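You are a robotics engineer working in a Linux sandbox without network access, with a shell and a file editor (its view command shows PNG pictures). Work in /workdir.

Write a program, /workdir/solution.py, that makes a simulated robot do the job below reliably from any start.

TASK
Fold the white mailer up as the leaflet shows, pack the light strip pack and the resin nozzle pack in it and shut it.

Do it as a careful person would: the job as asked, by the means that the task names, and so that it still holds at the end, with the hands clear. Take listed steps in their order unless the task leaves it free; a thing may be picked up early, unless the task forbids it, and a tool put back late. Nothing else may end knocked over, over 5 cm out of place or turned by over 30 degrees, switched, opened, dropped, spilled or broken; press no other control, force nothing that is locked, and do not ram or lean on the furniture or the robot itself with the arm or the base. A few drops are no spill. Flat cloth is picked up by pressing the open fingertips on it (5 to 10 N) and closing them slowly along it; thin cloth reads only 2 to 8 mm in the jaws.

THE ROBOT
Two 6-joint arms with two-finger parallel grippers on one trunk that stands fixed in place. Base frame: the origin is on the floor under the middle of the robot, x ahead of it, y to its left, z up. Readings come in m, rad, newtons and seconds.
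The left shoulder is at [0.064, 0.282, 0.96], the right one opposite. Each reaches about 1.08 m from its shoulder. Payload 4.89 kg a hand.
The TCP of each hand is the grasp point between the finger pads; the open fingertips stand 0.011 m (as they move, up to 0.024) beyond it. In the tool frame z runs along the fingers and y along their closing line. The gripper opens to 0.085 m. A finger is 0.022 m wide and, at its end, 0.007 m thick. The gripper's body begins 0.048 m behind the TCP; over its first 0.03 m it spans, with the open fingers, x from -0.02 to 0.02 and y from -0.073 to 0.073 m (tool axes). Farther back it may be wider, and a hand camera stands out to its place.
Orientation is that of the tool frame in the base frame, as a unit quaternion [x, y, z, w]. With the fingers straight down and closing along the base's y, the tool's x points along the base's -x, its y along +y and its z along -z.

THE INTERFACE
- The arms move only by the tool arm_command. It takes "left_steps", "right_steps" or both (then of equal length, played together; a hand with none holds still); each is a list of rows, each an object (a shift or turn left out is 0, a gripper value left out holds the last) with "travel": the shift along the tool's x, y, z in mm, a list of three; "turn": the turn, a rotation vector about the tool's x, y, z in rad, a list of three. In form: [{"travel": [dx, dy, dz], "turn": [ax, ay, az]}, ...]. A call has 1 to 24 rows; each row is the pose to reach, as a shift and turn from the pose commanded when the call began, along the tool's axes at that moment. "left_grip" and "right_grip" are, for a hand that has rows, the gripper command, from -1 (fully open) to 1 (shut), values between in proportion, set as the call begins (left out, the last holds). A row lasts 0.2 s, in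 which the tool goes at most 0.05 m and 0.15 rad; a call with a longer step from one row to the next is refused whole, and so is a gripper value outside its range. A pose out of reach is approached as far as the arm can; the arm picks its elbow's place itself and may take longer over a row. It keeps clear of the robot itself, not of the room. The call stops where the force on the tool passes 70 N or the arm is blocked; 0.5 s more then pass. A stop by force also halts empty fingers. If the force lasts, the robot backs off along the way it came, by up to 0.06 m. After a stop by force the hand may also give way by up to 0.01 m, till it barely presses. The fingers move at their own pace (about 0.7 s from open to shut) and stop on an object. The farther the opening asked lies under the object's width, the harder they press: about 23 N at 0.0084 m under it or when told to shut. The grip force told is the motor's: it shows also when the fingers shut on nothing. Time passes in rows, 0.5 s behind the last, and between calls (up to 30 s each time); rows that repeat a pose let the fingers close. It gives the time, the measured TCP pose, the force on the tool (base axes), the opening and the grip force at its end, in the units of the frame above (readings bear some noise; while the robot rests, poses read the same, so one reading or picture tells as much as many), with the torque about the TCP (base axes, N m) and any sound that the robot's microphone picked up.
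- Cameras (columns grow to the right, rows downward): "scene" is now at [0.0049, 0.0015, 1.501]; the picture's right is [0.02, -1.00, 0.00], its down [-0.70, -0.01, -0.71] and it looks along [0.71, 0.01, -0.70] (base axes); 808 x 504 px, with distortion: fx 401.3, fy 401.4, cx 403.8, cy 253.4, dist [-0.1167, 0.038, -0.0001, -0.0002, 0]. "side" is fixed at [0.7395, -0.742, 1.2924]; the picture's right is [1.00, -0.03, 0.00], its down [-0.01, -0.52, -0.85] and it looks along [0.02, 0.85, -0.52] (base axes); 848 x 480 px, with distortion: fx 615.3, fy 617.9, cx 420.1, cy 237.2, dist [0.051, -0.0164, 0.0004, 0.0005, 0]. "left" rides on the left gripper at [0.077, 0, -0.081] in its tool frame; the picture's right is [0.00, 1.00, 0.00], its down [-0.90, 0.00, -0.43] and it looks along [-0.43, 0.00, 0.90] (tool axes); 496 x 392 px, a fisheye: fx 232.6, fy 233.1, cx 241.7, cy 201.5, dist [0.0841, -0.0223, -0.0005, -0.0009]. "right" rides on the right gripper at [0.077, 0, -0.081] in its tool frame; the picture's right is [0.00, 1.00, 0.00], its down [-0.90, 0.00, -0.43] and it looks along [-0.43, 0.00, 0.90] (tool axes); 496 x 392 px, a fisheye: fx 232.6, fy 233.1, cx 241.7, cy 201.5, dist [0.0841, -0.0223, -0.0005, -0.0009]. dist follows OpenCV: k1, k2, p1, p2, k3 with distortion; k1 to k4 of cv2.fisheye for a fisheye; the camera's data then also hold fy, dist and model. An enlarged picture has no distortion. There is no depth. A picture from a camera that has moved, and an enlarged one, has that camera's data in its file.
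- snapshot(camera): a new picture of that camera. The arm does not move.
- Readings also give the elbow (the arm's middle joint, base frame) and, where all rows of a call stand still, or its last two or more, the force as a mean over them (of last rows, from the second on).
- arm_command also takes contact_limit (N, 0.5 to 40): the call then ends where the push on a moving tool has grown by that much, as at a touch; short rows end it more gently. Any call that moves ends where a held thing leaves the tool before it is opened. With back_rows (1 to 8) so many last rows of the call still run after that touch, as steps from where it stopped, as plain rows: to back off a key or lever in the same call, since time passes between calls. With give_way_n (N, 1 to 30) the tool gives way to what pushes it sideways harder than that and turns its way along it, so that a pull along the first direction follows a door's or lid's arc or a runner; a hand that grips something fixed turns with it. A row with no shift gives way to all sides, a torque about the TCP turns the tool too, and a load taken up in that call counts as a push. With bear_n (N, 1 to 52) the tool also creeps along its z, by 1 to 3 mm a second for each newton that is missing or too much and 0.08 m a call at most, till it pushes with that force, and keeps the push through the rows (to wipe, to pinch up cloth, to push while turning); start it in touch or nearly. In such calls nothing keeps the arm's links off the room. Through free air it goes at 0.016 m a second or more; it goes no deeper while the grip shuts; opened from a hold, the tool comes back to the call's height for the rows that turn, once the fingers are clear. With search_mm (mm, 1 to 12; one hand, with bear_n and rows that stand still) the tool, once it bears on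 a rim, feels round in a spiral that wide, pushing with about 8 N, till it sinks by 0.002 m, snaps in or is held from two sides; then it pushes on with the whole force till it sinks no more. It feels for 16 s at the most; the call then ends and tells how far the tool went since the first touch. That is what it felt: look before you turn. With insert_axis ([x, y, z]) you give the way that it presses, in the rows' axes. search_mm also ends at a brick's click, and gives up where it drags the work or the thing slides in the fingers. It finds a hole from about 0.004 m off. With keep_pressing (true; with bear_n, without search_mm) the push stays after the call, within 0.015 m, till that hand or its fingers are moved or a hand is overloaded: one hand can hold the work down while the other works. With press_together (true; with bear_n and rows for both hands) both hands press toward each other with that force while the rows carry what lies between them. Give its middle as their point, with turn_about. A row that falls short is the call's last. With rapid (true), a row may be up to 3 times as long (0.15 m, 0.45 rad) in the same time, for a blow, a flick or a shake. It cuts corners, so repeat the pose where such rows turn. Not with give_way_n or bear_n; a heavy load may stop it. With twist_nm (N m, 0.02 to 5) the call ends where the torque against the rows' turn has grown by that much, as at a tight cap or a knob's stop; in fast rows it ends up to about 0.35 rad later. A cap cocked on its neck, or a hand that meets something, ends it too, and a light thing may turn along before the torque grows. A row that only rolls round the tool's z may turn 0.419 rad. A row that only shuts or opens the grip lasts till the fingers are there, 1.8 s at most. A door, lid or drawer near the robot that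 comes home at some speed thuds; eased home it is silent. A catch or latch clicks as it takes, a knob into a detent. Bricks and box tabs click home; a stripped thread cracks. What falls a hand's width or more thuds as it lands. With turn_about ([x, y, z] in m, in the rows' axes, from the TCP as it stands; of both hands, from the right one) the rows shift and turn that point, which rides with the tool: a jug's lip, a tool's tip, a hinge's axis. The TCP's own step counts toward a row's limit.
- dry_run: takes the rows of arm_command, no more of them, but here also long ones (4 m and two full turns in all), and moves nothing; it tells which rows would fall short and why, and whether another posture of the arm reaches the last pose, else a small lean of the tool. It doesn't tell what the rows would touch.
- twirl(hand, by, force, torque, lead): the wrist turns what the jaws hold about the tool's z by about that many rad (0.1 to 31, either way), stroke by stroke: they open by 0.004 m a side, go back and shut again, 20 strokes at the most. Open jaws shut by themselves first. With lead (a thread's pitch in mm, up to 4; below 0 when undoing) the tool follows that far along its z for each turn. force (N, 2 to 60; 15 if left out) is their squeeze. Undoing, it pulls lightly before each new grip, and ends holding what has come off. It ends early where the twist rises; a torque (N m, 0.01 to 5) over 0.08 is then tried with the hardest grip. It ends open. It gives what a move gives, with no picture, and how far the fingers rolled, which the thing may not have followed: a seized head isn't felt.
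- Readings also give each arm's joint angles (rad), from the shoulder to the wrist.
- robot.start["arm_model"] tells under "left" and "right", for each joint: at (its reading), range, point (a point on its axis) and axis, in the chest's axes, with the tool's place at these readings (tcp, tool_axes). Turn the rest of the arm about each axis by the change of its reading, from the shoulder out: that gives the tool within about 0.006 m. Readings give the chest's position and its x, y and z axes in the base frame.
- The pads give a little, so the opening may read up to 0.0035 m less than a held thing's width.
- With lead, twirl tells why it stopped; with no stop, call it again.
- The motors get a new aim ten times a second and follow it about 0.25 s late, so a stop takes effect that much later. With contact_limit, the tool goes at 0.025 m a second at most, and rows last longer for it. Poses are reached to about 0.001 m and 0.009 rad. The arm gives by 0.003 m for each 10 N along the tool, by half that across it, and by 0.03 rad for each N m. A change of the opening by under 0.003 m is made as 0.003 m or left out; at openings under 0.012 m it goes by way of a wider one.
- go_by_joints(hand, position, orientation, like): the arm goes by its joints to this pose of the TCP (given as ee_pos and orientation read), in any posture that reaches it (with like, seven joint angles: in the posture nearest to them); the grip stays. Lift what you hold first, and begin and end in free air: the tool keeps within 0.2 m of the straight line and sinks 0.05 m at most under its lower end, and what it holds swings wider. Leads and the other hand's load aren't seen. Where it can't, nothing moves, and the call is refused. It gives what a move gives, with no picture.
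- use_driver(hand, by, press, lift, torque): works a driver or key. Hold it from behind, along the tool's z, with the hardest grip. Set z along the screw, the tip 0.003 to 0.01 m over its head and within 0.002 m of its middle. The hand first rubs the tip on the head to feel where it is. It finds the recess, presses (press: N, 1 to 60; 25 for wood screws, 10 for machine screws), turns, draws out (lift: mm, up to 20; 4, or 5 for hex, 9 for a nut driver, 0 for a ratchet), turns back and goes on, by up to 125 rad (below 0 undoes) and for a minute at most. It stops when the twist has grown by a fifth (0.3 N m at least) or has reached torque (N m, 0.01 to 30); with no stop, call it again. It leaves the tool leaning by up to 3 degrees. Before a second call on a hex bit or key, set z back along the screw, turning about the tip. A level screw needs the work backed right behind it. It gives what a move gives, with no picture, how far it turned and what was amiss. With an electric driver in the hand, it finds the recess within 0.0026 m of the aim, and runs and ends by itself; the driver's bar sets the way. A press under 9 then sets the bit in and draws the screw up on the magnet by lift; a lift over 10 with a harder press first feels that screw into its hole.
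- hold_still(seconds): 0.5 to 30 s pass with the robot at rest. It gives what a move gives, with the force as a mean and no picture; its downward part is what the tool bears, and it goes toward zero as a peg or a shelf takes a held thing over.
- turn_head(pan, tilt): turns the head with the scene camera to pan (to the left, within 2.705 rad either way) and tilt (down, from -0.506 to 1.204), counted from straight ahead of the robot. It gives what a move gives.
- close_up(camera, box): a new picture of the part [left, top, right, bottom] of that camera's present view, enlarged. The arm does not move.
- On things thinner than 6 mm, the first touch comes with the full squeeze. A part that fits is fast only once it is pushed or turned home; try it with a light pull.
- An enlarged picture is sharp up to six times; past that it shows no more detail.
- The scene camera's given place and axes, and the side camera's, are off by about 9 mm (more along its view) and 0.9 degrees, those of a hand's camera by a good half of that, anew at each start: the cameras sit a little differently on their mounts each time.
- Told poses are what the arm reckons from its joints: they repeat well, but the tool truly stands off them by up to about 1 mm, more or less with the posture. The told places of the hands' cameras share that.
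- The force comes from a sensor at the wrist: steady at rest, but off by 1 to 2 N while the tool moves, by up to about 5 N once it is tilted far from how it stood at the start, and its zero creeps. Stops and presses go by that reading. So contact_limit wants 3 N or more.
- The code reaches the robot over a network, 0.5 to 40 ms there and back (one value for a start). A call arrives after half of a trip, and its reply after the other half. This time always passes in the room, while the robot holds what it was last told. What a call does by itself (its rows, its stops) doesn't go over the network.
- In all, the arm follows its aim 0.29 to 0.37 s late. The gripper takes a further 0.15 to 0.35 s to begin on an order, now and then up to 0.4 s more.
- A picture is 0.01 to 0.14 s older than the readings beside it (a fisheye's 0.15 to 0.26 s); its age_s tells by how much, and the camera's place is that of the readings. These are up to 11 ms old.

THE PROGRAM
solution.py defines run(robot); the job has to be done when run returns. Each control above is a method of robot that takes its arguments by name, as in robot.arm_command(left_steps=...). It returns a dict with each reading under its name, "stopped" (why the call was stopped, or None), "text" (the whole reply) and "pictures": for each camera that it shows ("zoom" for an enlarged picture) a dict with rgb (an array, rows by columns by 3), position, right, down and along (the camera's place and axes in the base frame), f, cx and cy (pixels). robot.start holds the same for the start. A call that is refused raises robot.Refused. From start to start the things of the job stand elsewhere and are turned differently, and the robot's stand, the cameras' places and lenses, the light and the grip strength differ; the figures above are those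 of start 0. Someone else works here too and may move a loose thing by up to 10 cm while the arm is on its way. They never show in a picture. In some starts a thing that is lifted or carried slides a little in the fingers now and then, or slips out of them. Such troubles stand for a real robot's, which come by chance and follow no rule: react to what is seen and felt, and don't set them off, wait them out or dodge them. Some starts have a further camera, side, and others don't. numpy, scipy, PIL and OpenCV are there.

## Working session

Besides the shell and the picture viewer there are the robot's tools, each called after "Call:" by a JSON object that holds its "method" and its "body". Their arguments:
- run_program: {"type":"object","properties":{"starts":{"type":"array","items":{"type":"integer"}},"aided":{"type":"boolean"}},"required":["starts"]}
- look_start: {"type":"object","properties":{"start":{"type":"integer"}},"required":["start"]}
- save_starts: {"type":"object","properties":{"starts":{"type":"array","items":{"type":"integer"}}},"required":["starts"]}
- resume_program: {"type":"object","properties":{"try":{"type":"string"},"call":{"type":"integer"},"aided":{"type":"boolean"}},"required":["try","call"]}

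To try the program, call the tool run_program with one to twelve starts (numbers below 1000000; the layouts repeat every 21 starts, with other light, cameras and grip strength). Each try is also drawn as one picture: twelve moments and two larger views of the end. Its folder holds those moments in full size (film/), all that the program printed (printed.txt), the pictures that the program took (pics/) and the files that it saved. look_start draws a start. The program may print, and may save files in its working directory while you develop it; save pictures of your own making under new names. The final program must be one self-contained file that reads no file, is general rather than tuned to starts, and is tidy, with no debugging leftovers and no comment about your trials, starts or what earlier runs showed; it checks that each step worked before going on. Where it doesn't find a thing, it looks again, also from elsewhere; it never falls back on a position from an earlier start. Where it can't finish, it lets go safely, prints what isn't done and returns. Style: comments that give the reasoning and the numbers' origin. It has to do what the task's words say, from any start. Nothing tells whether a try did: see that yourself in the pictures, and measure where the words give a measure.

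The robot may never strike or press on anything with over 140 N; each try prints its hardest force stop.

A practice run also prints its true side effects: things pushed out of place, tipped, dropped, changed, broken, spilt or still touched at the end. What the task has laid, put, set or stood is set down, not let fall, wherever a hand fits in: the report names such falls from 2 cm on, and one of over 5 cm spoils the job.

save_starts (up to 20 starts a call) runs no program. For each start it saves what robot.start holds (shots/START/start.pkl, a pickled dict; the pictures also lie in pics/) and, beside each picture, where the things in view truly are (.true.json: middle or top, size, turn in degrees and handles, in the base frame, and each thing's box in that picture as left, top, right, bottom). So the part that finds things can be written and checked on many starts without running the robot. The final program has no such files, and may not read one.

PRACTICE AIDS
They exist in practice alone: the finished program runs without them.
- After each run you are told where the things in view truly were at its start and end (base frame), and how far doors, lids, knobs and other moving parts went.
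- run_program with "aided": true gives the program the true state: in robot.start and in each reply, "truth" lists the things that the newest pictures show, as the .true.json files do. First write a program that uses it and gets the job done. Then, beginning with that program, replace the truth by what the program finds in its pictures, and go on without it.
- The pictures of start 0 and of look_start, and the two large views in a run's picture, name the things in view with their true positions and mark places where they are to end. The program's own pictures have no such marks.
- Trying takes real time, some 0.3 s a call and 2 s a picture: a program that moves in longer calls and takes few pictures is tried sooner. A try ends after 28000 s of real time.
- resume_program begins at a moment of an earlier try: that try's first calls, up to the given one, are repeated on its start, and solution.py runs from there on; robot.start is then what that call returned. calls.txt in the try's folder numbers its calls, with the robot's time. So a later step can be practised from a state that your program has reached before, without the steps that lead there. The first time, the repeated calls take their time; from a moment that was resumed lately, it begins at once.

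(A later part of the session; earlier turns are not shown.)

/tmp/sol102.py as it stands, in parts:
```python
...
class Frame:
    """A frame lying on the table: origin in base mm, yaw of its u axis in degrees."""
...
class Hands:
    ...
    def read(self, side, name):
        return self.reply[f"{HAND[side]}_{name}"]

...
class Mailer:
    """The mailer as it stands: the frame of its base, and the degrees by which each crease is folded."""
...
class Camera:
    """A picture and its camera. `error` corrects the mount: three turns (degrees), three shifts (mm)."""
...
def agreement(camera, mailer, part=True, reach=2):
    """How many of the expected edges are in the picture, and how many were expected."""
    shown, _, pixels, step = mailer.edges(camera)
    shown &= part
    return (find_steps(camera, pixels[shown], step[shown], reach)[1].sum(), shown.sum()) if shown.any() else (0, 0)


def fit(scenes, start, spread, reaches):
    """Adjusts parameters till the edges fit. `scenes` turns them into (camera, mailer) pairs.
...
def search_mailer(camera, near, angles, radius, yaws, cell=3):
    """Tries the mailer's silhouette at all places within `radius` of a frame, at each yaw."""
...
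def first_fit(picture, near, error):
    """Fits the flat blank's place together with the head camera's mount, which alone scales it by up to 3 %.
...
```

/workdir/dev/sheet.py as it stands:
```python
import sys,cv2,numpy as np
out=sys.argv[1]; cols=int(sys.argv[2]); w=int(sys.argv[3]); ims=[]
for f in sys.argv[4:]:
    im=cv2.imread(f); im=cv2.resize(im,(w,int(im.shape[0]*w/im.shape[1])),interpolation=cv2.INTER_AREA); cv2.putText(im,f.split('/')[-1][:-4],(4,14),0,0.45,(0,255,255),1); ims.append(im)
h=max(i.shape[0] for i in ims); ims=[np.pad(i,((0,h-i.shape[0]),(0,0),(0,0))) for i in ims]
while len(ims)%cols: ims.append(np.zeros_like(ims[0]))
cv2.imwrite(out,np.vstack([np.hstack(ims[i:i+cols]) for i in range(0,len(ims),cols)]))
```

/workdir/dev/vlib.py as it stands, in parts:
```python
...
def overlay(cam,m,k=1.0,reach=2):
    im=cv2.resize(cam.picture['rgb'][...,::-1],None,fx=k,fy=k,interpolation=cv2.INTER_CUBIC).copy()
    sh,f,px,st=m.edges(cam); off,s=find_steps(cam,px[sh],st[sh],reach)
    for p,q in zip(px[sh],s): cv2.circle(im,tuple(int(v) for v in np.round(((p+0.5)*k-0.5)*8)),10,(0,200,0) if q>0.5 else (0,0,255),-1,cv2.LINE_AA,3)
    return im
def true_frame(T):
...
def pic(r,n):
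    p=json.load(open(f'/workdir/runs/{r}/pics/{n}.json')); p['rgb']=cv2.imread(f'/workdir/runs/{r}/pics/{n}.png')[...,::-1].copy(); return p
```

```bash
cd /workdir && cat > dev/expo2.py <<'EOF'
import glob,cv2,numpy as np,json,os
np.set_printoptions(precision=0,suppress=True,linewidth=200)
rows={}
for d in glob.glob('/workdir/shots/*'):
    s=int(d.split('/')[-1])
    r={}
    for c in ('scene','left','right'):
        im=cv2.imread(f'{d}/pics/000_{c}.png')[...,::-1]
        g=im.mean(2)
        r[c]=(im.reshape(-1,3).mean(0), (im.max(2)>=254).mean(), np.percentile(g,[10,50,90]), cv2.Laplacian(cv2.GaussianBlur(g,(0,0),1),cv2.CV_64F).std())
    rows[s]=r
for c in ('scene','left','right'):
    print(c)
    L=sorted(rows.items(),key=lambda kv:kv[1][c][0].mean())
    for s,r in L[:5]+L[-9:]: print(' ',s,s%21,r[c][0],'%.3f'%r[c][1],r[c][2],'%.2f'%r[c][3])
    L=sorted(rows.items(),key=lambda kv:kv[1][c][1])
    print('  most clipped',[(s,s%21,round(r[c][1],3)) for s,r in L[-12:]])
print(rows[341])
EOF
python3 dev/expo2.py
```

```text
scene
  412 13 [105.  96.  86.] 0.000 [ 41.  86. 151.] 4.03
  413 14 [109. 101.  89.] 0.000 [ 33.  96. 158.] 3.64
  36 15 [109. 101.  90.] 0.000 [ 30.  93. 164.] 4.69
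  10 10 [109. 101.  90.] 0.000 [ 40.  95. 159.] 4.79
  125 20 [111. 100.  93.] 0.005 [ 37.  86. 189.] 5.10
  17 17 [149. 142. 133.] 0.084 [ 48. 132. 227.] 6.14
  462 0 [151. 144. 132.] 0.090 [ 51. 133. 233.] 6.09
  435 15 [157. 144. 126.] 0.093 [ 49. 139. 223.] 5.50
  403 4 [167. 144. 121.] 0.200 [ 47. 144. 234.] 5.87
  459 18 [153. 147. 136.] 0.091 [ 48. 138. 230.] 5.38
  466 4 [157. 153. 142.] 0.103 [ 59. 154. 237.] 5.95
  468 6 [162. 154. 139.] 0.184 [ 54. 145. 242.] 6.18
  422 2 [171. 160. 140.] 0.227 [ 56. 154. 243.] 6.00
  8 8 [169. 164. 155.] 0.210 [ 73. 160. 250.] 6.07
  most clipped [(450, 9, np.float64(0.085)), (462, 0, np.float64(0.09)), (30, 9, np.float64(0.091)), (459, 18, np.float64(0.091)), (435, 15, np.float64(0.093)), (467, 5, np.float64(0.096)), (466, 4, np.float64(0.103)), (188, 20, np.float64(0.122)), (468, 6, np.float64(0.184)), (403, 4, np.float64(0.2)), (8, 8, np.float64(0.21)), (422, 2, np.float64(0.227))]
left
  411 12 [97. 89. 80.] 0.000 [ 26.  84. 189.] 4.37
  3 3 [104.  90.  81.] 0.000 [ 31.  92. 162.] 4.19
  7 7 [104.  92.  82.] 0.000 [ 29.  90. 201.] 4.80
  449 8 [100.  92.  86.] 0.000 [ 29.  89. 201.] 3.92
  23 2 [106.  93.  83.] 0.005 [ 31.  95. 147.] 5.88
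  17 17 [133. 125. 118.] 0.118 [ 43. 125. 253.] 5.19
  424 4 [134. 126. 118.] 0.145 [ 42. 122. 254.] 5.64
  462 0 [136. 125. 118.] 0.100 [ 44. 129. 232.] 4.67
  188 20 [140. 125. 117.] 0.145 [ 37. 121. 253.] 5.98
  444 3 [136. 128. 121.] 0.158 [ 43. 132. 254.] 6.82
  125 20 [140. 128. 120.] 0.150 [ 34. 130. 251.] 4.89
  5 5 [144. 130. 119.] 0.121 [ 47. 138. 252.] 5.46
  167 20 [146. 130. 121.] 0.170 [ 39. 130. 254.] 6.56
  146 20 [152. 137. 132.] 0.189 [ 40. 139. 254.] 7.43
  most clipped [(468, 6, np.float64(0.131)), (440, 20, np.float64(0.135)), (83, 20, np.float64(0.143)), (188, 20, np.float64(0.145)), (85, 1, np.float64(0.145)), (424, 4, np.float64(0.145)), (472, 10, np.float64(0.149)), (125, 20, np.float64(0.15)), (41, 20, np.float64(0.156)), (444, 3, np.float64(0.158)), (167, 20, np.float64(0.17)), (146, 20, np.float64(0.189))]
right
  23 2 [78. 70. 64.] 0.000 [ 19.  70. 123.] 4.36
  10 10 [79. 74. 65.] 0.000 [ 29.  59. 141.] 3.72
  453 12 [85. 77. 64.] 0.015 [ 27.  63. 152.] 4.03
  478 16 [85. 76. 66.] 0.000 [ 26.  72. 131.] 4.80
  104 20 [88. 76. 64.] 0.003 [ 28.  72. 128.] 4.98
  9 9 [120. 112. 102.] 0.076 [ 35. 112. 224.] 5.90
  12 12 [123. 111. 100.] 0.094 [ 38. 110. 220.] 5.55
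  491 8 [127. 113. 100.] 0.097 [ 38. 116. 222.] 6.81
  0 0 [127. 113. 103.] 0.086 [ 41. 118. 197.] 5.12
  422 2 [133. 113.  99.] 0.058 [ 42. 118. 197.] 5.67
  401 2 [131. 114. 102.] 0.055 [ 45. 116. 196.] 6.19
  403 4 [138. 116. 101.] 0.076 [ 43. 123. 207.] 6.16
  420 0 [135. 122. 111.] 0.110 [ 41. 124. 253.] 5.13
  341 5 [190. 168. 148.] 0.336 [ 73. 190. 254.] 5.76
  most clipped [(2, 2, np.float64(0.084)), (427, 7, np.float64(0.085)), (0, 0, np.float64(0.086)), (421, 1, np.float64(0.09)), (12, 12, np.float64(0.094)), (15, 15, np.float64(0.095)), (491, 8, np.float64(0.097)), (462, 0, np.float64(0.101)), (492, 9, np.float64(0.101)), (441, 0, np.float64(0.105)), (420, 0, np.float64(0.11)), (341, 5, np.float64(0.336))]
{'scene': (array([145., 138., 128.]), np.float64(0.05777542039918278), array([ 46., 127., 221.]), np.float64(5.931508819750591)), 'left': (array([118., 104.,  94.]), np.float64(0.0), array([ 33.,  99., 209.]), np.float64(4.330283512475602)), 'right': (array([190., 168., 148.]), np.float64(0.3356443383805135), array([ 73., 190., 254.]), np.float64(5.763809767661208))}
```

```bash
cd /workdir && cat runs/107_start341/printed.txt | cut -c1-220 | head -30; ls runs/107_start341/pics | grep right.png | tr '\n' ' '; python3 dev/sheet.py /tmp/s.png 3 496 runs/107_start341/pics/{009,014,018,084,142,146,150,484,504}_right.png
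```

```text
While trying to lay the blank at the table's edge: the cameras do not agree on the blank's place.
While trying to lay the blank at the table's edge: the cameras do not agree on the blank's place.
While trying to lay the blank at the table's edge: the cameras do not agree on the blank's place.
While trying to pack the resin nozzle pack: the resin nozzle pack is not where it was.
While trying to pack the resin nozzle pack: the resin nozzle pack is not where it was.
While trying to pack the resin nozzle pack: the resin nozzle pack is not where it was.
While trying to pack the resin nozzle pack: the resin nozzle pack is not where it was.
Not done: pack the resin nozzle pack; fold the lid's right wing; fold the lid's left wing; shut the lid
000_right.png 009_right.png 014_right.png 018_right.png 031_right.png 036_right.png 040_right.png 053_right.png 058_right.png 062_right.png 075_right.png 080_right.png 084_right.png 142_right.png 146_right.png 150_right.png 445_right.png 448_right.png 452_right.png 455_right.png 484_right.png 504_right.png 524_right.png 543_right.png 
```

View /tmp/s.png

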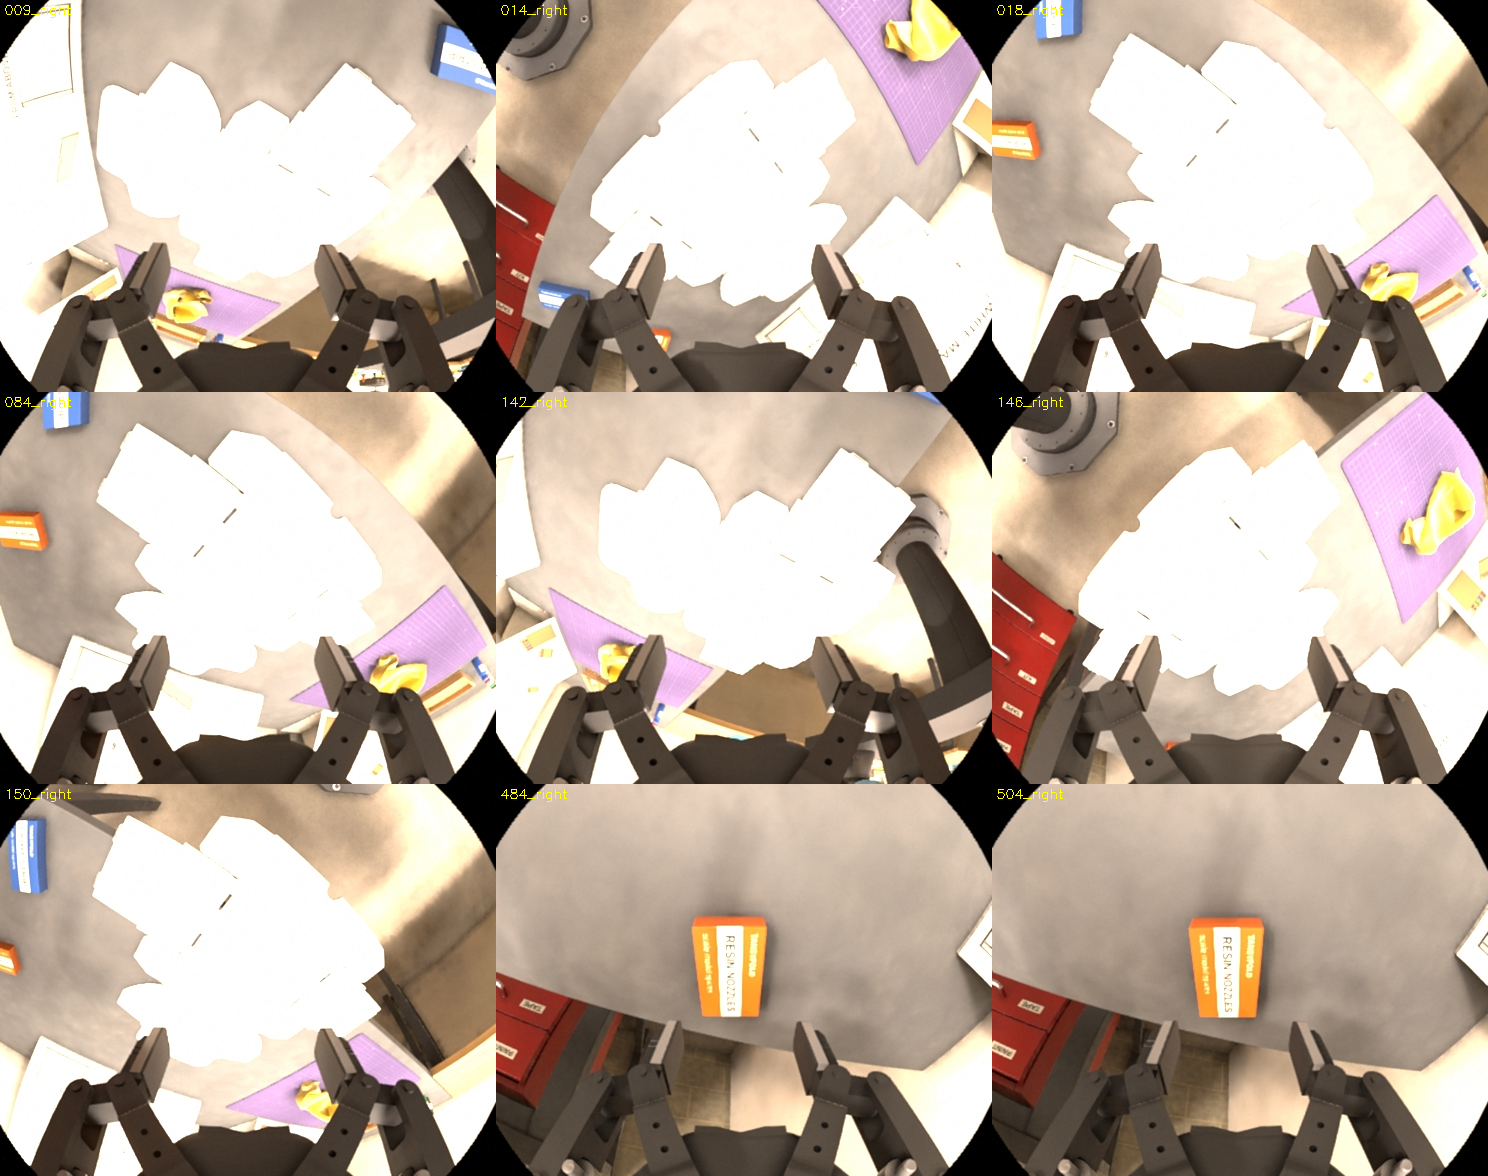

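```bash
cd /workdir && ls dev; grep -n "def calibrated" -A22 dev/*.py | head -50; grep -h "calib" runs/*/full.log | tail -12 | cut -c1-260; tail -8 runs/107_start341/calls.txt | cut -c1-150; sed -n 1,24p runs/107_start341/calls.txt | cut -c1-120
```

```text
aid.py
build.py
camlib.py
chk.py
dry.py
dus.py
e1.py
e2.py
e3.py
e4.py
e5.py
e6.py
e7.py
expo.py
expo2.py
fake.py
fk.py
fk2.py
geo.py
jit.py
layouts.pkl
lg.sh
lidchk.py
m1.py
m2.py
m3.py
m4.py
m5.py
m6.py
m7.py
m8.py
plan.py
reg.py
sheet.py
simclear.py
top.py
vlib.py
x1.py
x2.py
x3.py
x4.py
x5.py
x6.py
x7.py
x8.py
x9.py
xd.py
xe.py
xfix.py
xg1.py
xg2.py
xg3.py
xg4.py
xg5.py
xh1.py
xi1.py
xi2.py
xi3.py
xl.py
xlib.py
xp.py
zfix.py
  calibrated [798.7 -12.8 732.7  42.2] [-0.86, 0.26, -0.05, -7.37, 4.14, -4.27, -0.36, 0.35, -0.31, 3.33, -10.86, -2.48] ['0.96', '0.91', '0.95', '0.99']  box [ 1  0 -2] -0 t0 
  calibrated [611.8  47.  730.  -88.9] [-0.9, 0.59, -0.51, -9.09, 2.7, -1.56, -0.09, -0.4, -0.55, 14.67, -4.96, 4.54] ['0.98', '0.92', '0.93', '0.99']  box [-1  0  2] -1 t0 
  calibrated [821.2 107.3 732.7  67.8] [-0.08, 0.07, -0.93, -0.8, -2.44, -6.48, -0.3, -0.44, 0.33, 4.16, 7.09, 4.27] ['0.93', '0.91', '0.96', '0.99']  box [ 0  0 -1] -1 t0 
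  calibrated [610.3  46.8 729.7 -88.3] [-0.3, 0.04, -0.77, -0.47, -4.95, -4.01, -0.25, -0.83, 0.73, 10.55, 11.59, 6.91] ['0.93', '0.89', '0.95', '0.99']  box [ 0 -1  2] -1 t0 
  calibrated [562.1 620.6 733.4   3.2] [-0.16, 0.09, -0.38, -3.93, 0.74, -0.93, 0.14, -0.03, -0.75, 16.19, -8.6, -11.0] ['0.95', '0.95', '0.93', '0.97']  box [ 0 -1 -2] -0 t0 
  calibrated [394.7 547.1 730.9 -43.8] [-0.15, 0.03, -0.24, -3.6, -0.44, 1.34, 0.51, 0.38, -0.69, 7.8, 0.49, -7.27] ['0.95', '0.88', '0.98', '0.94']  box [ 0 -1  0] -0 t0 
  calibrated [561.5 620.4 733.8   2.8] [-0.33, 0.05, -0.11, 2.91, 0.27, -9.55, 0.05, -0.18, -0.25, 0.08, 0.69, 10.06] ['0.91', '0.92', '0.87', '0.97']  box [ 0  0 -3] 0 t0 
  calibrated [390.5 548.3 730.5 -46.1] [-0.31, -0.03, 0.0, 3.49, -1.4, -6.25, 0.45, 0.18, -0.14, -6.22, 10.8, 12.92] ['0.91', '0.86', '0.95', '0.95']  box [ 1 -1  2] 0 t0 
  calibrated [798.9 -12.7 733.   42.4] [-0.85, 0.36, -0.18, -7.86, 4.46, -4.43, -0.36, 0.24, -0.42, 5.34, -11.56, -2.28] ['0.96', '0.90', '0.95', '0.99']  box [ 1  0 -2] -0 t0 
  calibrated [611.6  45.2 730.3 -89.5] [-0.93, 0.5, -0.43, -8.73, 2.64, -2.05, -0.08, -0.3, -0.48, 13.64, -4.78, 3.71] ['0.98', '0.91', '0.93', '0.99']  box [-1  0  2] -1 t0 
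  calibrated [821.1 106.9 734.2  67.8] [-0.07, 0.1, -0.92, -1.11, -1.62, -7.84, -0.3, -0.44, 0.34, 4.55, 6.03, 3.21] ['0.93', '0.91', '0.96', '0.99']  box [ 0  0 -2] -1 t0 
  calibrated [610.7  47.4 729.6 -88.2] [-0.3, 0.09, -0.78, -0.71, -4.94, -4.52, -0.25, -0.86, 0.72, 11.04, 11.47, 7.1] ['0.96', '0.91', '0.95', '0.99']  box [-1 -1  2] -1 t0 
489 1002.0 s arm_command
490 1003.1 s arm_command
491 1003.1 s snapshot
492 1005.1 s arm_command
493 1007.1 s arm_command
494 1009.1 s arm_command
495 1012.4 s arm_command
496 1013.4 s hold_still
1 0.1 s snapshot
2 4.3 s arm_command
3 4.3 s snapshot
4 4.8 s close_up
5 4.9 s close_up
6 9.9 s arm_command
7 10.9 s arm_command
8 10.9 s snapshot
9 16.4 s arm_command
10 17.4 s arm_command
11 18.4 s arm_command
12 18.4 s snapshot
13 21.9 s arm_command
14 22.9 s arm_command
15 22.9 s snapshot
16 26.9 s arm_command
17 26.9 s close_up
18 29.0 s arm_command
19 30.6 s arm_command
20 31.7 s hold_still
21 31.7 s snapshot
22 32.2 s close_up
23 32.3 s close_up
24 37.3 s arm_command
```

```bash
cd /workdir && cat dev/build.py; cat dev/aid.py | head -120
```

```text
"""build.py final | dev [NAME=VALUE ...] [state.pkl] [extra.py]"""
import sys,glob
src=''.join(open(f).read() for f in sorted(glob.glob('/workdir/src/*.py')))
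if sys.argv[1]=='final': src=''.join(l for l in src.splitlines(True) if not l.rstrip().endswith('#dev'))
else:
    src+=open('/workdir/dev/aid.py').read()
    for a in sys.argv[2:]:
        if a.endswith('.pkl'): src+='RESUME.append(%r)\n'%open(a,'rb').read()
        elif a.endswith('.py'): src+=open('/workdir/dev/'+a).read()
        else: src+=a+'\n'
open('/workdir/solution.py','w').write(src)
compile(src,'solution.py','exec')


# ================================ development hooks ================================
import pickle, time
np.set_printoptions(precision=1, suppress=True, linewidth=200)
RESUME = []
QUIET = False
SHORT = {'front wall': 'front', 'back wall': 'back', 'lid': 'lid', 'tuck flap': 'tuck'}
for s_ in ('right ', 'left '):
    for a_, b_ in (('front ear', 'front ear'), ('back ear', 'back ear'), ('lid wing', 'wing'), ('outer wall', 'wall'), ('wall top', 'top'), ('inner wall', 'inner')):
        SHORT[s_ + a_] = s_ + b_
def ab(n): return n if ' ' not in n else n[0].upper() + {'front ear': 'fe', 'back ear': 'be', 'wing': 'wing', 'wall': 'out', 'top': 'top', 'inner': 'in'}[n.split(' ', 1)[1]]
def t_angles(T): return {SHORT[t['name'][13:]]: t['now'] for t in T if 'now' in t and t['name'][13:] in SHORT}
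def t_thing(T, name='white mailer'):
    for t in T:
        if t['name'] == name: return t
ARM_MODEL = {'left': {'at': [-0.03421, 0.32201, 0.0, 1.42384, 1.74411, 1.56765, -0.03264], 'range': [[-2.96706, 2.96706], [-1.65806, 1.95477], [0.0, 0.0], [0.03491, 2.86234], [-1.15192, 4.76475], [-2.96706, 2.96706], [-3.05433, 3.05433]], 'point': [[0.06, 0.42, 0.0], [0.0647, 0.2821, 0.0], [0.0647, 0.2821, 0.0], [0.1947, 0.4176, 0.4031], [0.5805, 0.4308, 0.3348], [0.5848, 0.3038, 0.3348], [0.6846, 0.3069, 0.2346]], 'axis': [[0.0, 0.0, -1.0], [-0.0341, 0.9994, 0.0], [0.0, 0.0, 0.0], [-0.0341, 0.9994, 0.0], [0.0341, -0.9994, 0.0], [0.9994, 0.0341, -0.0019], [0.0018, 0.0032, 1.0]], 'slides': [False, False, False, False, False, False, False], 'tcp': [0.6843, 0.3065, 0.0926], 'tool_axes': [[-1.0, -0.0015, 0.0018], [-0.0015, 1.0, -0.0032], [-0.0018, -0.0032, -1.0]]}, 'right': {'at': [-0.12095, 0.29339, 0.0, 1.65667, 1.94883, 1.57149, -0.1206], 'range': [[-2.96706, 2.96706], [-1.65806, 1.95477], [0.0, 0.0], [0.03491, 2.86234], [-1.15192, 4.76475], [-2.96706, 2.96706], [-3.05433, 3.05433]], 'point': [[0.06, -0.42, 0.0], [0.0766, -0.283, 0.0], [0.0766, -0.283, 0.0], [0.1828, -0.4279, 0.4068], [0.5443, -0.4718, 0.2617], [0.5597, -0.3457, 0.2617], [0.6588, -0.3579, 0.1616]], 'axis': [[0.0, 0.0, 1.0], [0.1206, 0.9927, 0.0], [0.0, 0.0, 0.0], [0.1206, 0.9927, 0.0], [-0.1206, -0.9927, 0.0], [-0.9927, 0.1206, 0.0012], [-0.0013, -0.0006, -1.0]], 'slides': [False, False, False, False, False, False, False], 'tcp': [0.6586, -0.3579, 0.0195], 'tool_axes': [[-1.0, 0.0004, 0.0013], [0.0004, 1.0, -0.0006], [-0.0013, -0.0006, -1.0]]}}
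class Proxy:
    def __init__(s, r): s.r = r; s.start = {'arm_model': ARM_MODEL, **r.start}; s.Refused = r.Refused; s.n = 0; s.T = r.start.get('truth', []); s.t0 = time.time()
    def __getattr__(s, k):
        f = getattr(s.r, k)
        def g(**a):
            s.n += 1; r = f(**a)
            if k in ('snapshot', 'close_up'): s.T = r.get('truth', [])
            return r
        return g
def note(*a):
    with open('full.log', 'a') as f: print(*a, file=f)
def keep(kind, **d):
    with open('data.pkl', 'ab') as f: pickle.dump((kind, d), f)
def slim(p):
    p = {k: v for k, v in p.items() if k != 'white'}
    p['rgb'] = cv2.imencode('.png', p['rgb'])[1]
    if 'hands' in p: p['hands'] = cv2.imencode('.png', p['hands'])[1]
    return p
def truth_text(self, box):
    T = self.hands.robot.T; m = t_thing(T); A = t_angles(T)
    d = '' if m is None else ' box %s %.0f t%s' % (box.local(np.array(m['centre']) * 1000).round().astype(int), wrap(m['yaw'] - box.yaw), m['tilt'])
    old = getattr(self, 'old', {}); ch = {k: v for k, v in A.items() if abs(v - old.get(k, 0)) >= 1.5}
    self.old = {**old, **ch}
    return d + ' ' + ' '.join(f'{ab(k)}={v:.0f}' for k, v in ch.items())
def _log(self, tag, side=RIGHT):
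    H = self.hands; p, R = self.box.local_pose(H.pose(side), side); w = H.opening(side)
    F = self.box.axes.T @ H.force(side) * [side, 1, 1]
    if not QUIET: self.eyes.zoom(self.box.point([(-200, -110, 0), (200, 110, 220)]))
    note(f"  {tag}: #{H.robot.n} t={H.reply['time_s']:.0f}", (p + R @ [0, 0, tip_depth(w)]).round().astype(int), 'F', F.round().astype(int), 'w%.0f' % w + ('' if QUIET else truth_text(self, self.box)))
def _seen(self, camera, creases, box, folds, share):
    T = self.hands.robot.T; A = t_angles(T)
    keep('look', n=self.hands.robot.n, pic=slim(camera.picture), error=self.eyes.errors['scene'], box=(self.box.origin, self.box.yaw), folds=dict(self.folds), creases=creases, truth=T)
    err = ' '.join(f'{ab(k)}:{folds[k]:.0f}/{A.get(k, np.nan):.0f}' for k in folds if k in creases or abs(folds[k] - A.get(k, folds[k])) > 5)
    note(f'  look #{self.hands.robot.n} {share:.2f} moved', self.box.local(box.origin)[:2].round().astype(int), '%.1f' % (box.yaw - self.box.yaw), '|' + truth_text(self, box), '|', err)
def _calibrated(self, pictures, first, x, scenes):
    keep('cal', pics=[slim(p) for p in pictures], first=slim(first.picture), x=x, truth=self.hands.robot.T)
    note('  calibrated', x[:4], np.round(x[4:], 2).tolist(), ['%.2f' % (a / max(b, 1)) for a, b in (agreement(*p) for p in scenes(x))], truth_text(self, Frame(x[:3], x[3])))
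def _pack_seen(self, camera, name, height, found):
    t = t_thing(self.hands.robot.T, name); H = self.hands
    keep('pack', n=H.robot.n, pic=slim(camera.picture), error=self.eyes.errors[HAND[self.lead]], name=name, height=height, grey=self.eyes.greys[HAND[self.lead]], truth=t, pose=H.pose(self.lead))
    s = '' if t is None else 'true %s %.0f t%s' % (self.box.local(np.array(t['centre']) * 1000).round(), wrap(t['yaw'] - self.box.yaw - 90, 180), t['tilt'])
    note(f'  {name} #{H.robot.n}', s, ['%.1f %s %.0f' % (m, self.box.local(f.origin)[:2], wrap(f.yaw - self.box.yaw, 180)) for m, f in found[:2]])
def _begins(self, name):
    H = self.hands; e = self.eyes
    st = dict(name=name, time=H.reply['time_s'], n=H.robot.n, box=(self.box.origin, self.box.yaw), folds=self.folds, unsure=self.unsure, table=self.table and vars(self.table), errors=e.errors, greys=e.greys,
              wide=e.wide and {**{k: v for k, v in e.wide.items() if k != 'white'}, 'rgb': e.wide['rgb'].shape}, aim=H.aim, clicks=(H.clicks, self.clicks_before), old=getattr(self, 'old', {}),
              turn=self.turn, lead=self.lead, loose={k: (f.origin, f.yaw) for k, f in self.loose.items()})
    pickle.dump(st, open('state_%d.pkl' % H.robot.n, 'wb'))
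    note(f"== {name} #{H.robot.n} t={H.reply['time_s']:.0f} real {time.time() - H.robot.t0:.0f}", st['table'] and {k: round(float(v), 1) for k, v in st['table'].items() if np.ndim(v) == 0} if 'front and' in name else '')
def _resumed(self, steps):
    if not RESUME: return steps
    st = min(map(pickle.loads, RESUME), key=lambda st: sum(np.linalg.norm(st['aim'][s][0] - self.hands.pose(s)[0]) for s in HAND) + abs(st.get('time', self.hands.reply['time_s']) - self.hands.reply['time_s']))
    self.hands.robot.n = st['n']; self.box = Frame(*st['box']); self.folds = st['folds']; self.unsure = st.get('unsure', set()); self.old = st['old']
    self.hands.clicks, self.clicks_before = st.get('clicks', (0, {}))
    if st['table']: self.table = Table.__new__(Table); vars(self.table).update(st['table'])
    self.turn, self.lead, self.loose = st['turn'], st['lead'], {k: Frame(*f) for k, f in st['loose'].items()}
    e = self.eyes; e.errors = st['errors']; e.greys = st['greys']; e.wide = st['wide'] and {**st['wide'], 'rgb': np.zeros(st['wide']['rgb'], 'u1')}; self.hands.aim = st['aim']
    steps = self.steps()
    return steps[[n for n, _ in steps].index(st['name']):]
def _troubled(self):
    import traceback, sys
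    note('TROUBLE', sys.exc_info()[1], [f'{f.name}:{f.lineno}' for f in traceback.extract_tb(sys.exc_info()[2])][1:])
    if self.eyes.wide: self.log('trouble')
    self.count = getattr(self, 'count', 0) + 1
    if self.count > MAX_TROUBLES: raise SystemExit
MAX_TROUBLES = 1
def setup(robot):
    p = Proxy(robot); job = Job(p); job.resumed(job.steps()); H = job.hands
    H.aim = {s: H.pose(s) for s in HAND}
    return p, job, H
def true_box(job):
    job.eyes.zoom(job.box.point([(-200, -110, 0), (200, 110, 220)])); m = t_thing(job.hands.robot.T)
    job.box = Frame([m['centre'][0]*1000, m['centre'][1]*1000, 730], m['yaw'])
def fine(job, tag, side):
    H = job.hands; p, R = job.box.local_pose(H.pose(side), side); w = H.opening(side)
    F = job.box.axes.T @ H.force(side) * [side, 1, 1]
    job.eyes.zoom(job.box.point([(-200, -110, 0), (200, 110, 220)])); A = t_angles(H.robot.T)
    o, t, i = (A.get(f'{HAND[side]} {n}', np.nan) for n in ('wall', 'top', 'inner'))
    tab = np.array([88.2, 1.4]) + 58.9 * np.array(cos_sin(o)) + 7 * np.array(cos_sin(o + t)) + 59.2 * np.array(cos_sin(o + t + i))
    note(f"  {tag}: #{H.robot.n}", (p + R @ [0, 0, tip_depth(w)]).round(1), 'F', F.round().astype(int), 'w%.1f g%.1f' % (w, H.read(side, 'grip_force')), 'out %.1f top %.1f in %.1f' % (o, t, i), 'tab', tab.round(1),
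         'fe %.0f be %.0f front %.1f back %.1f' % tuple(A.get(k, np.nan) for k in (f'{HAND[side]} front ear', f'{HAND[side]} back ear', 'front', 'back')))
Bench.fine = fine
Bench.log = _log; Bench.seen = _seen; Bench.calibrated = _calibrated; Bench.pack_seen = _pack_seen; Bench.begins = _begins; Bench.resumed = _resumed; Bench.troubled = _troubled
Bench.touched = lambda self, p, w: note('  felt %.1f w%.0f' % ((p[0] + p[1] @ [0, 0, tip_depth(w)])[2] - CARD, w))
_call = Hands.call
def _logged_call(self, rows, openings, options):
    why = _call(self, rows, openings, options)
    heard = re.findall('heard:.*', self.reply['text'])
    if heard: note('    #%d' % self.robot.n, heard)
    with open('calls.log', 'a') as f:
        extra = [l for l in self.reply['text'].split('\n') if not re.match(r'(left_|right_|time_s|chest|head|truth|(left|right) joints allow)', l)]
        f.write('#%d t=%.1f %s n=%d %s %s e=%s F=%s | %s\n' % (self.robot.n, self.reply['time_s'], list(rows), len(next(iter(rows.values()))), openings, {k: v for k, v in options.items() if k != 'insert_axis'},
                [(self.pose(s)[0] - self.aim[s][0]).round(1).tolist() for s in rows], [self.force(s).round().tolist() for s in HAND], ' '.join(extra)[:400]))
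    return why
Hands.call = _logged_call
_run = run
def run(robot):
    p = Proxy(robot)
    try: _run(p)
    except SystemExit: pass
    note('END #%d real %.0f' % (p.n, time.time() - p.t0))
```

```bash
cd /workdir && ls runs/107_start341/pics | head -40 | tr '\n' ' '; cat shots/341/pics/000_scene.true.json | python3 -c "
import json,sys
T=json.load(sys.stdin)
for t in T if isinstance(T,list) else T['things']: print({k:v for k,v in t.items() if k in ('name','centre','yaw','now')})" | head -30; cat runs/107_start341/pics/009_right.json
```

```text
000_left.json 000_left.png 000_right.json 000_right.png 000_scene.json 000_scene.png 000_side.json 000_side.png 001_scene.json 001_scene.png 003_scene.json 003_scene.png 004_zoom.json 004_zoom.png 005_zoom.json 005_zoom.png 009_right.json 009_right.png 014_right.json 014_right.png 018_right.json 018_right.png 021_zoom.json 021_zoom.png 025_scene.json 025_scene.png 026_zoom.json 026_zoom.png 027_zoom.json 027_zoom.png 031_right.json 031_right.png 036_right.json 036_right.png 040_right.json 040_right.png 043_zoom.json 043_zoom.png 047_scene.json 047_scene.png {'name': 'white mailer', 'centre': [0.755, 0.022, 0.731], 'yaw': -101.0}
{'name': 'light strip pack', 'centre': [0.656, -0.266, 0.738], 'yaw': 21.0}
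{'name': 'white mailer inside', 'yaw': -101.0}
{'name': 'resin nozzle pack', 'centre': [0.849, -0.306, 0.738], 'yaw': -70.0}
{'name': 'white mailer left front ear', 'centre': [0.694, 0.143, 0.731], 'now': -0.0}
{'name': 'white mailer front wall', 'centre': [0.673, 0.037, 0.731], 'now': 0.0}
{'name': 'white mailer left outer wall', 'centre': [0.776, 0.138, 0.731], 'now': -0.0}
{'name': 'white mailer left wall top', 'centre': [0.782, 0.17, 0.731], 'now': 0.0}
{'name': 'white mailer left inner wall', 'centre': [0.788, 0.202, 0.731], 'now': 0.0}
{'name': 'white mailer left back ear', 'centre': [0.856, 0.114, 0.731], 'now': 0.0}
{'name': 'white mailer right front ear', 'centre': [0.654, -0.07, 0.731], 'now': -0.0}
{'name': 'white mailer back wall', 'centre': [0.837, 0.006, 0.731], 'now': -0.0}
{'name': 'white mailer right outer wall', 'centre': [0.733, -0.094, 0.731], 'now': -0.0}
{'name': 'white mailer right wall top', 'centre': [0.727, -0.127, 0.731], 'now': 0.0}
{'name': 'white mailer left lid wing', 'centre': [0.936, 0.088, 0.731], 'now': 0.0}
{'name': 'white mailer right back ear', 'centre': [0.816, -0.1, 0.731], 'now': 0.0}
{"position": [0.8165, -0.1989, 0.9496], "right": [-0.94, -0.2761, -0.2007], "down": [-0.3374, 0.6615, 0.6698], "along": [-0.0521, 0.6972, -0.7149], "f": 232.6, "cx": 241.7, "cy": 201.5, "fy": 233.1, "dist": [0.0841, -0.0223, -0.0005, -0.0009], "model": "fisheye", "age_s": 0.174}
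```

```bash
cd /workdir && cat > dev/cal341.py <<'EOF'
exec(open('/workdir/dev/vlib.py').read())
r='107_start341'
T=json.load(open('/workdir/shots/341/pics/000_scene.true.json')); T=T if isinstance(T,list) else T['things']
true=true_frame(T); print('true',true.origin,true.yaw)
ims=[]
for names,z in ((('009','014','018'),'005'),(('031','036','040'),'027')):
    pictures=[pic(r,n+'_right') for n in names]; first=pic(r,z+'_zoom')
    share,box,err=first_fit(first,true,np.zeros(6))
    rough=search_mailer(Camera(pictures[-1],np.zeros(6)),box,{},45,box.yaw+np.arange(-4,5,2),cell=2)
    fc=Camera(first,err)
    scene_error=err+np.r_[0,0,0,(rough.origin-box.origin)@fc.axes]
    def scenes(x):
        cameras=[Camera(p,x[4:10]) for p in pictures]+[Camera(first,x[10:])]
        return list(product(cameras,[Mailer(Frame(x[:3],x[3]),{})]))
    spread=[10,10,15,3]+[0.5]*3+[4]*3+[0.9]*3+[12]*3
    x=fit(scenes,np.r_[rough.origin,rough.yaw,np.zeros(6),scene_error],spread,(14,14,8,5,3,2,2))
    print(share,x,[round(a/b,2) for a,b in (agreement(*p) for p in scenes(x))])
    ims.append(np.hstack([overlay(*p,k=1.3) for p in scenes(x)[:3]]))
cv2.imwrite('/tmp/s.png',np.vstack(ims))
EOF
python3 dev/cal341.py
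```

```text
true [754.7   21.76 730.  ] -100.51124572024327
0.9867092500721895 [756.28  20.88 730.68 -99.98   0.05   0.62  -1.01  -2.47  -0.74 -13.33  -0.08  -0.4   -0.85   1.4   -0.65  21.14] [np.float64(0.49), np.float64(0.73), np.float64(0.5), np.float64(0.99)]
0.986341911174923 [ 756.21   20.95  731.12 -100.07    0.16    0.62   -0.91   -2.41    0.01  -13.66   -0.08   -0.34   -0.79    0.32   -0.82   20.61] [np.float64(0.62), np.float64(0.6), np.float64(0.5), np.float64(0.99)]
```

View /tmp/s.png

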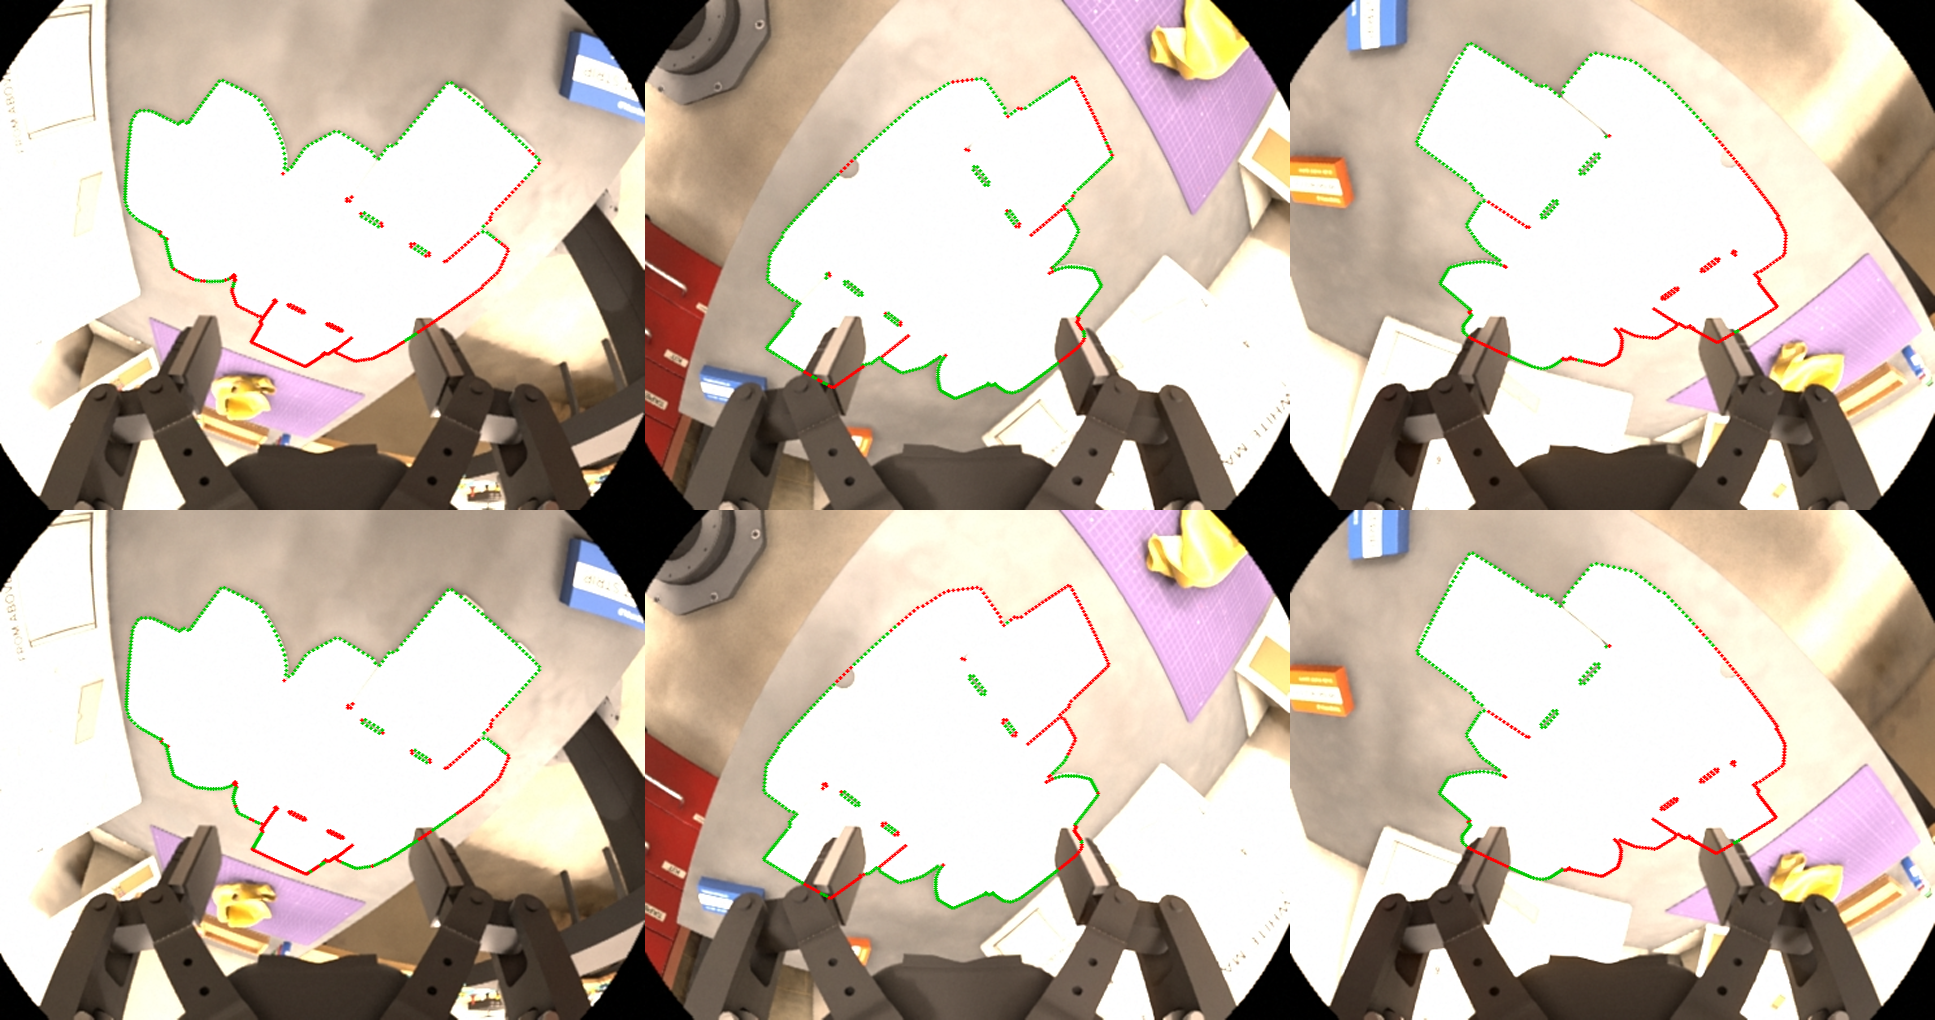

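```bash
cd /workdir && cat dev/reg.py; nproc; ls runs/*/data.pkl | wc -l; ls -d runs/*_start8 runs/*_start188 2>/dev/null; ls runs/*/data.pkl | tail -70 | tr '\n' ' '
```

```text
"""offline regression of track() on saved looks"""
exec(open('/workdir/dev/vlib.py').read())
SH={'front wall':'front','back wall':'back','lid':'lid','tuck flap':'tuck'}
for s_ in ('right ','left '):
    for a_,b_ in (('front ear','front ear'),('back ear','back ear'),('lid wing','wing'),('outer wall','wall'),('wall top','top'),('inner wall','inner')): SH[s_+a_]=s_+b_
rng=np.random.default_rng(0)
for run in sys.argv[2:]:
    out=[]; bad=[]; last=None
    for kind,d in stream(run):
        if kind!='look': continue
        key=(tuple(d['box'][0]),tuple(d['folds'].values()))
        if key==last: continue
        last=key
        cam=Camera(fat(d['pic']),d['error']); A=dict(d['folds']); T={SH[t['name'][13:]]:t['now'] for t in d['truth'] if 'now' in t and t['name'][13:] in SH}
        for k in A:
            if k not in d['creases'] and abs(A[k]-T.get(k,A[k]))>9: A[k]=T[k]
        sh,b,f=track(cam,Frame(*d['box']),A,d['creases'])
        err=' '.join(f'{k}:{f[k]:.0f}/{T[k]:.0f}' for k in d['creases'] if k in T and abs(f[k]-T[k])>4)
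        out.append(f"{d['n']}:{sh:.2f}{' ['+err+']' if err else ''}")
        if sys.argv[1]=='shift':
            w=[]
            for i in range(4):
                a=rng.uniform(0,360); r=rng.uniform(15,100)
                s2,b2,_=track(cam,Frame(b.origin+[*(r*np.array(cos_sin(a))),0],b.yaw+rng.uniform(-10,10)),f,[])
                if not b2.near(b,3,2): w.append(s2)
            if w: out[-1]+='(%.2f)'%max(w)
    print(run,' '.join(out))
2
80
runs/037_start8
runs/046_start8
runs/047_start8
runs/058_start8
runs/048_start17/data.pkl runs/053_start17/data.pkl runs/054_start17/data.pkl runs/055_start17/data.pkl runs/056_start10/data.pkl runs/056_start13/data.pkl runs/056_start16/data.pkl runs/056_start3/data.pkl runs/058_start0/data.pkl runs/058_start1/data.pkl runs/058_start10/data.pkl runs/058_start11/data.pkl runs/058_start2/data.pkl runs/058_start4/data.pkl runs/058_start6/data.pkl runs/058_start7/data.pkl runs/058_start8/data.pkl runs/059_start10/data.pkl runs/059_start12/data.pkl runs/059_start14/data.pkl runs/059_start15/data.pkl runs/059_start17/data.pkl runs/059_start18/data.pkl runs/059_start19/data.pkl runs/059_start4/data.pkl runs/059_start5/data.pkl runs/059_start6/data.pkl runs/069_start105/data.pkl runs/069_start106/data.pkl runs/069_start107/data.pkl runs/069_start108/data.pkl runs/069_start109/data.pkl runs/069_start115/data.pkl runs/069_start117/data.pkl runs/069_start118/data.pkl runs/069_start119/data.pkl runs/069_start120/data.pkl runs/075_start0/data.pkl runs/075_start11/data.pkl runs/075_start19/data.pkl runs/075_start20/data.pkl runs/075_start3/data.pkl runs/075_start41/data.pkl runs/077_start0/data.pkl runs/077_start11/data.pkl runs/077_start20/data.pkl runs/077_start41/data.pkl runs/080_start20/data.pkl runs/080_start41/data.pkl runs/080_start62/data.pkl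 runs/080_start9/data.pkl runs/081_start9/data.pkl runs/082_start9/data.pkl runs/083_start9/data.pkl runs/084_start9/data.pkl runs/085_start17/data.pkl runs/085_start20/data.pkl runs/085_start41/data.pkl runs/085_start62/data.pkl runs/086_start30/data.pkl runs/086_start51/data.pkl runs/086_start72/data.pkl runs/086_start9/data.pkl runs/100_start314/data.pkl runs/100_start322/data.pkl runs/100_start323/data.pkl runs/100_start62/data.pkl runs/101_start314/data.pkl runs/101_start322/data.pkl runs/101_start323/data.pkl 
```

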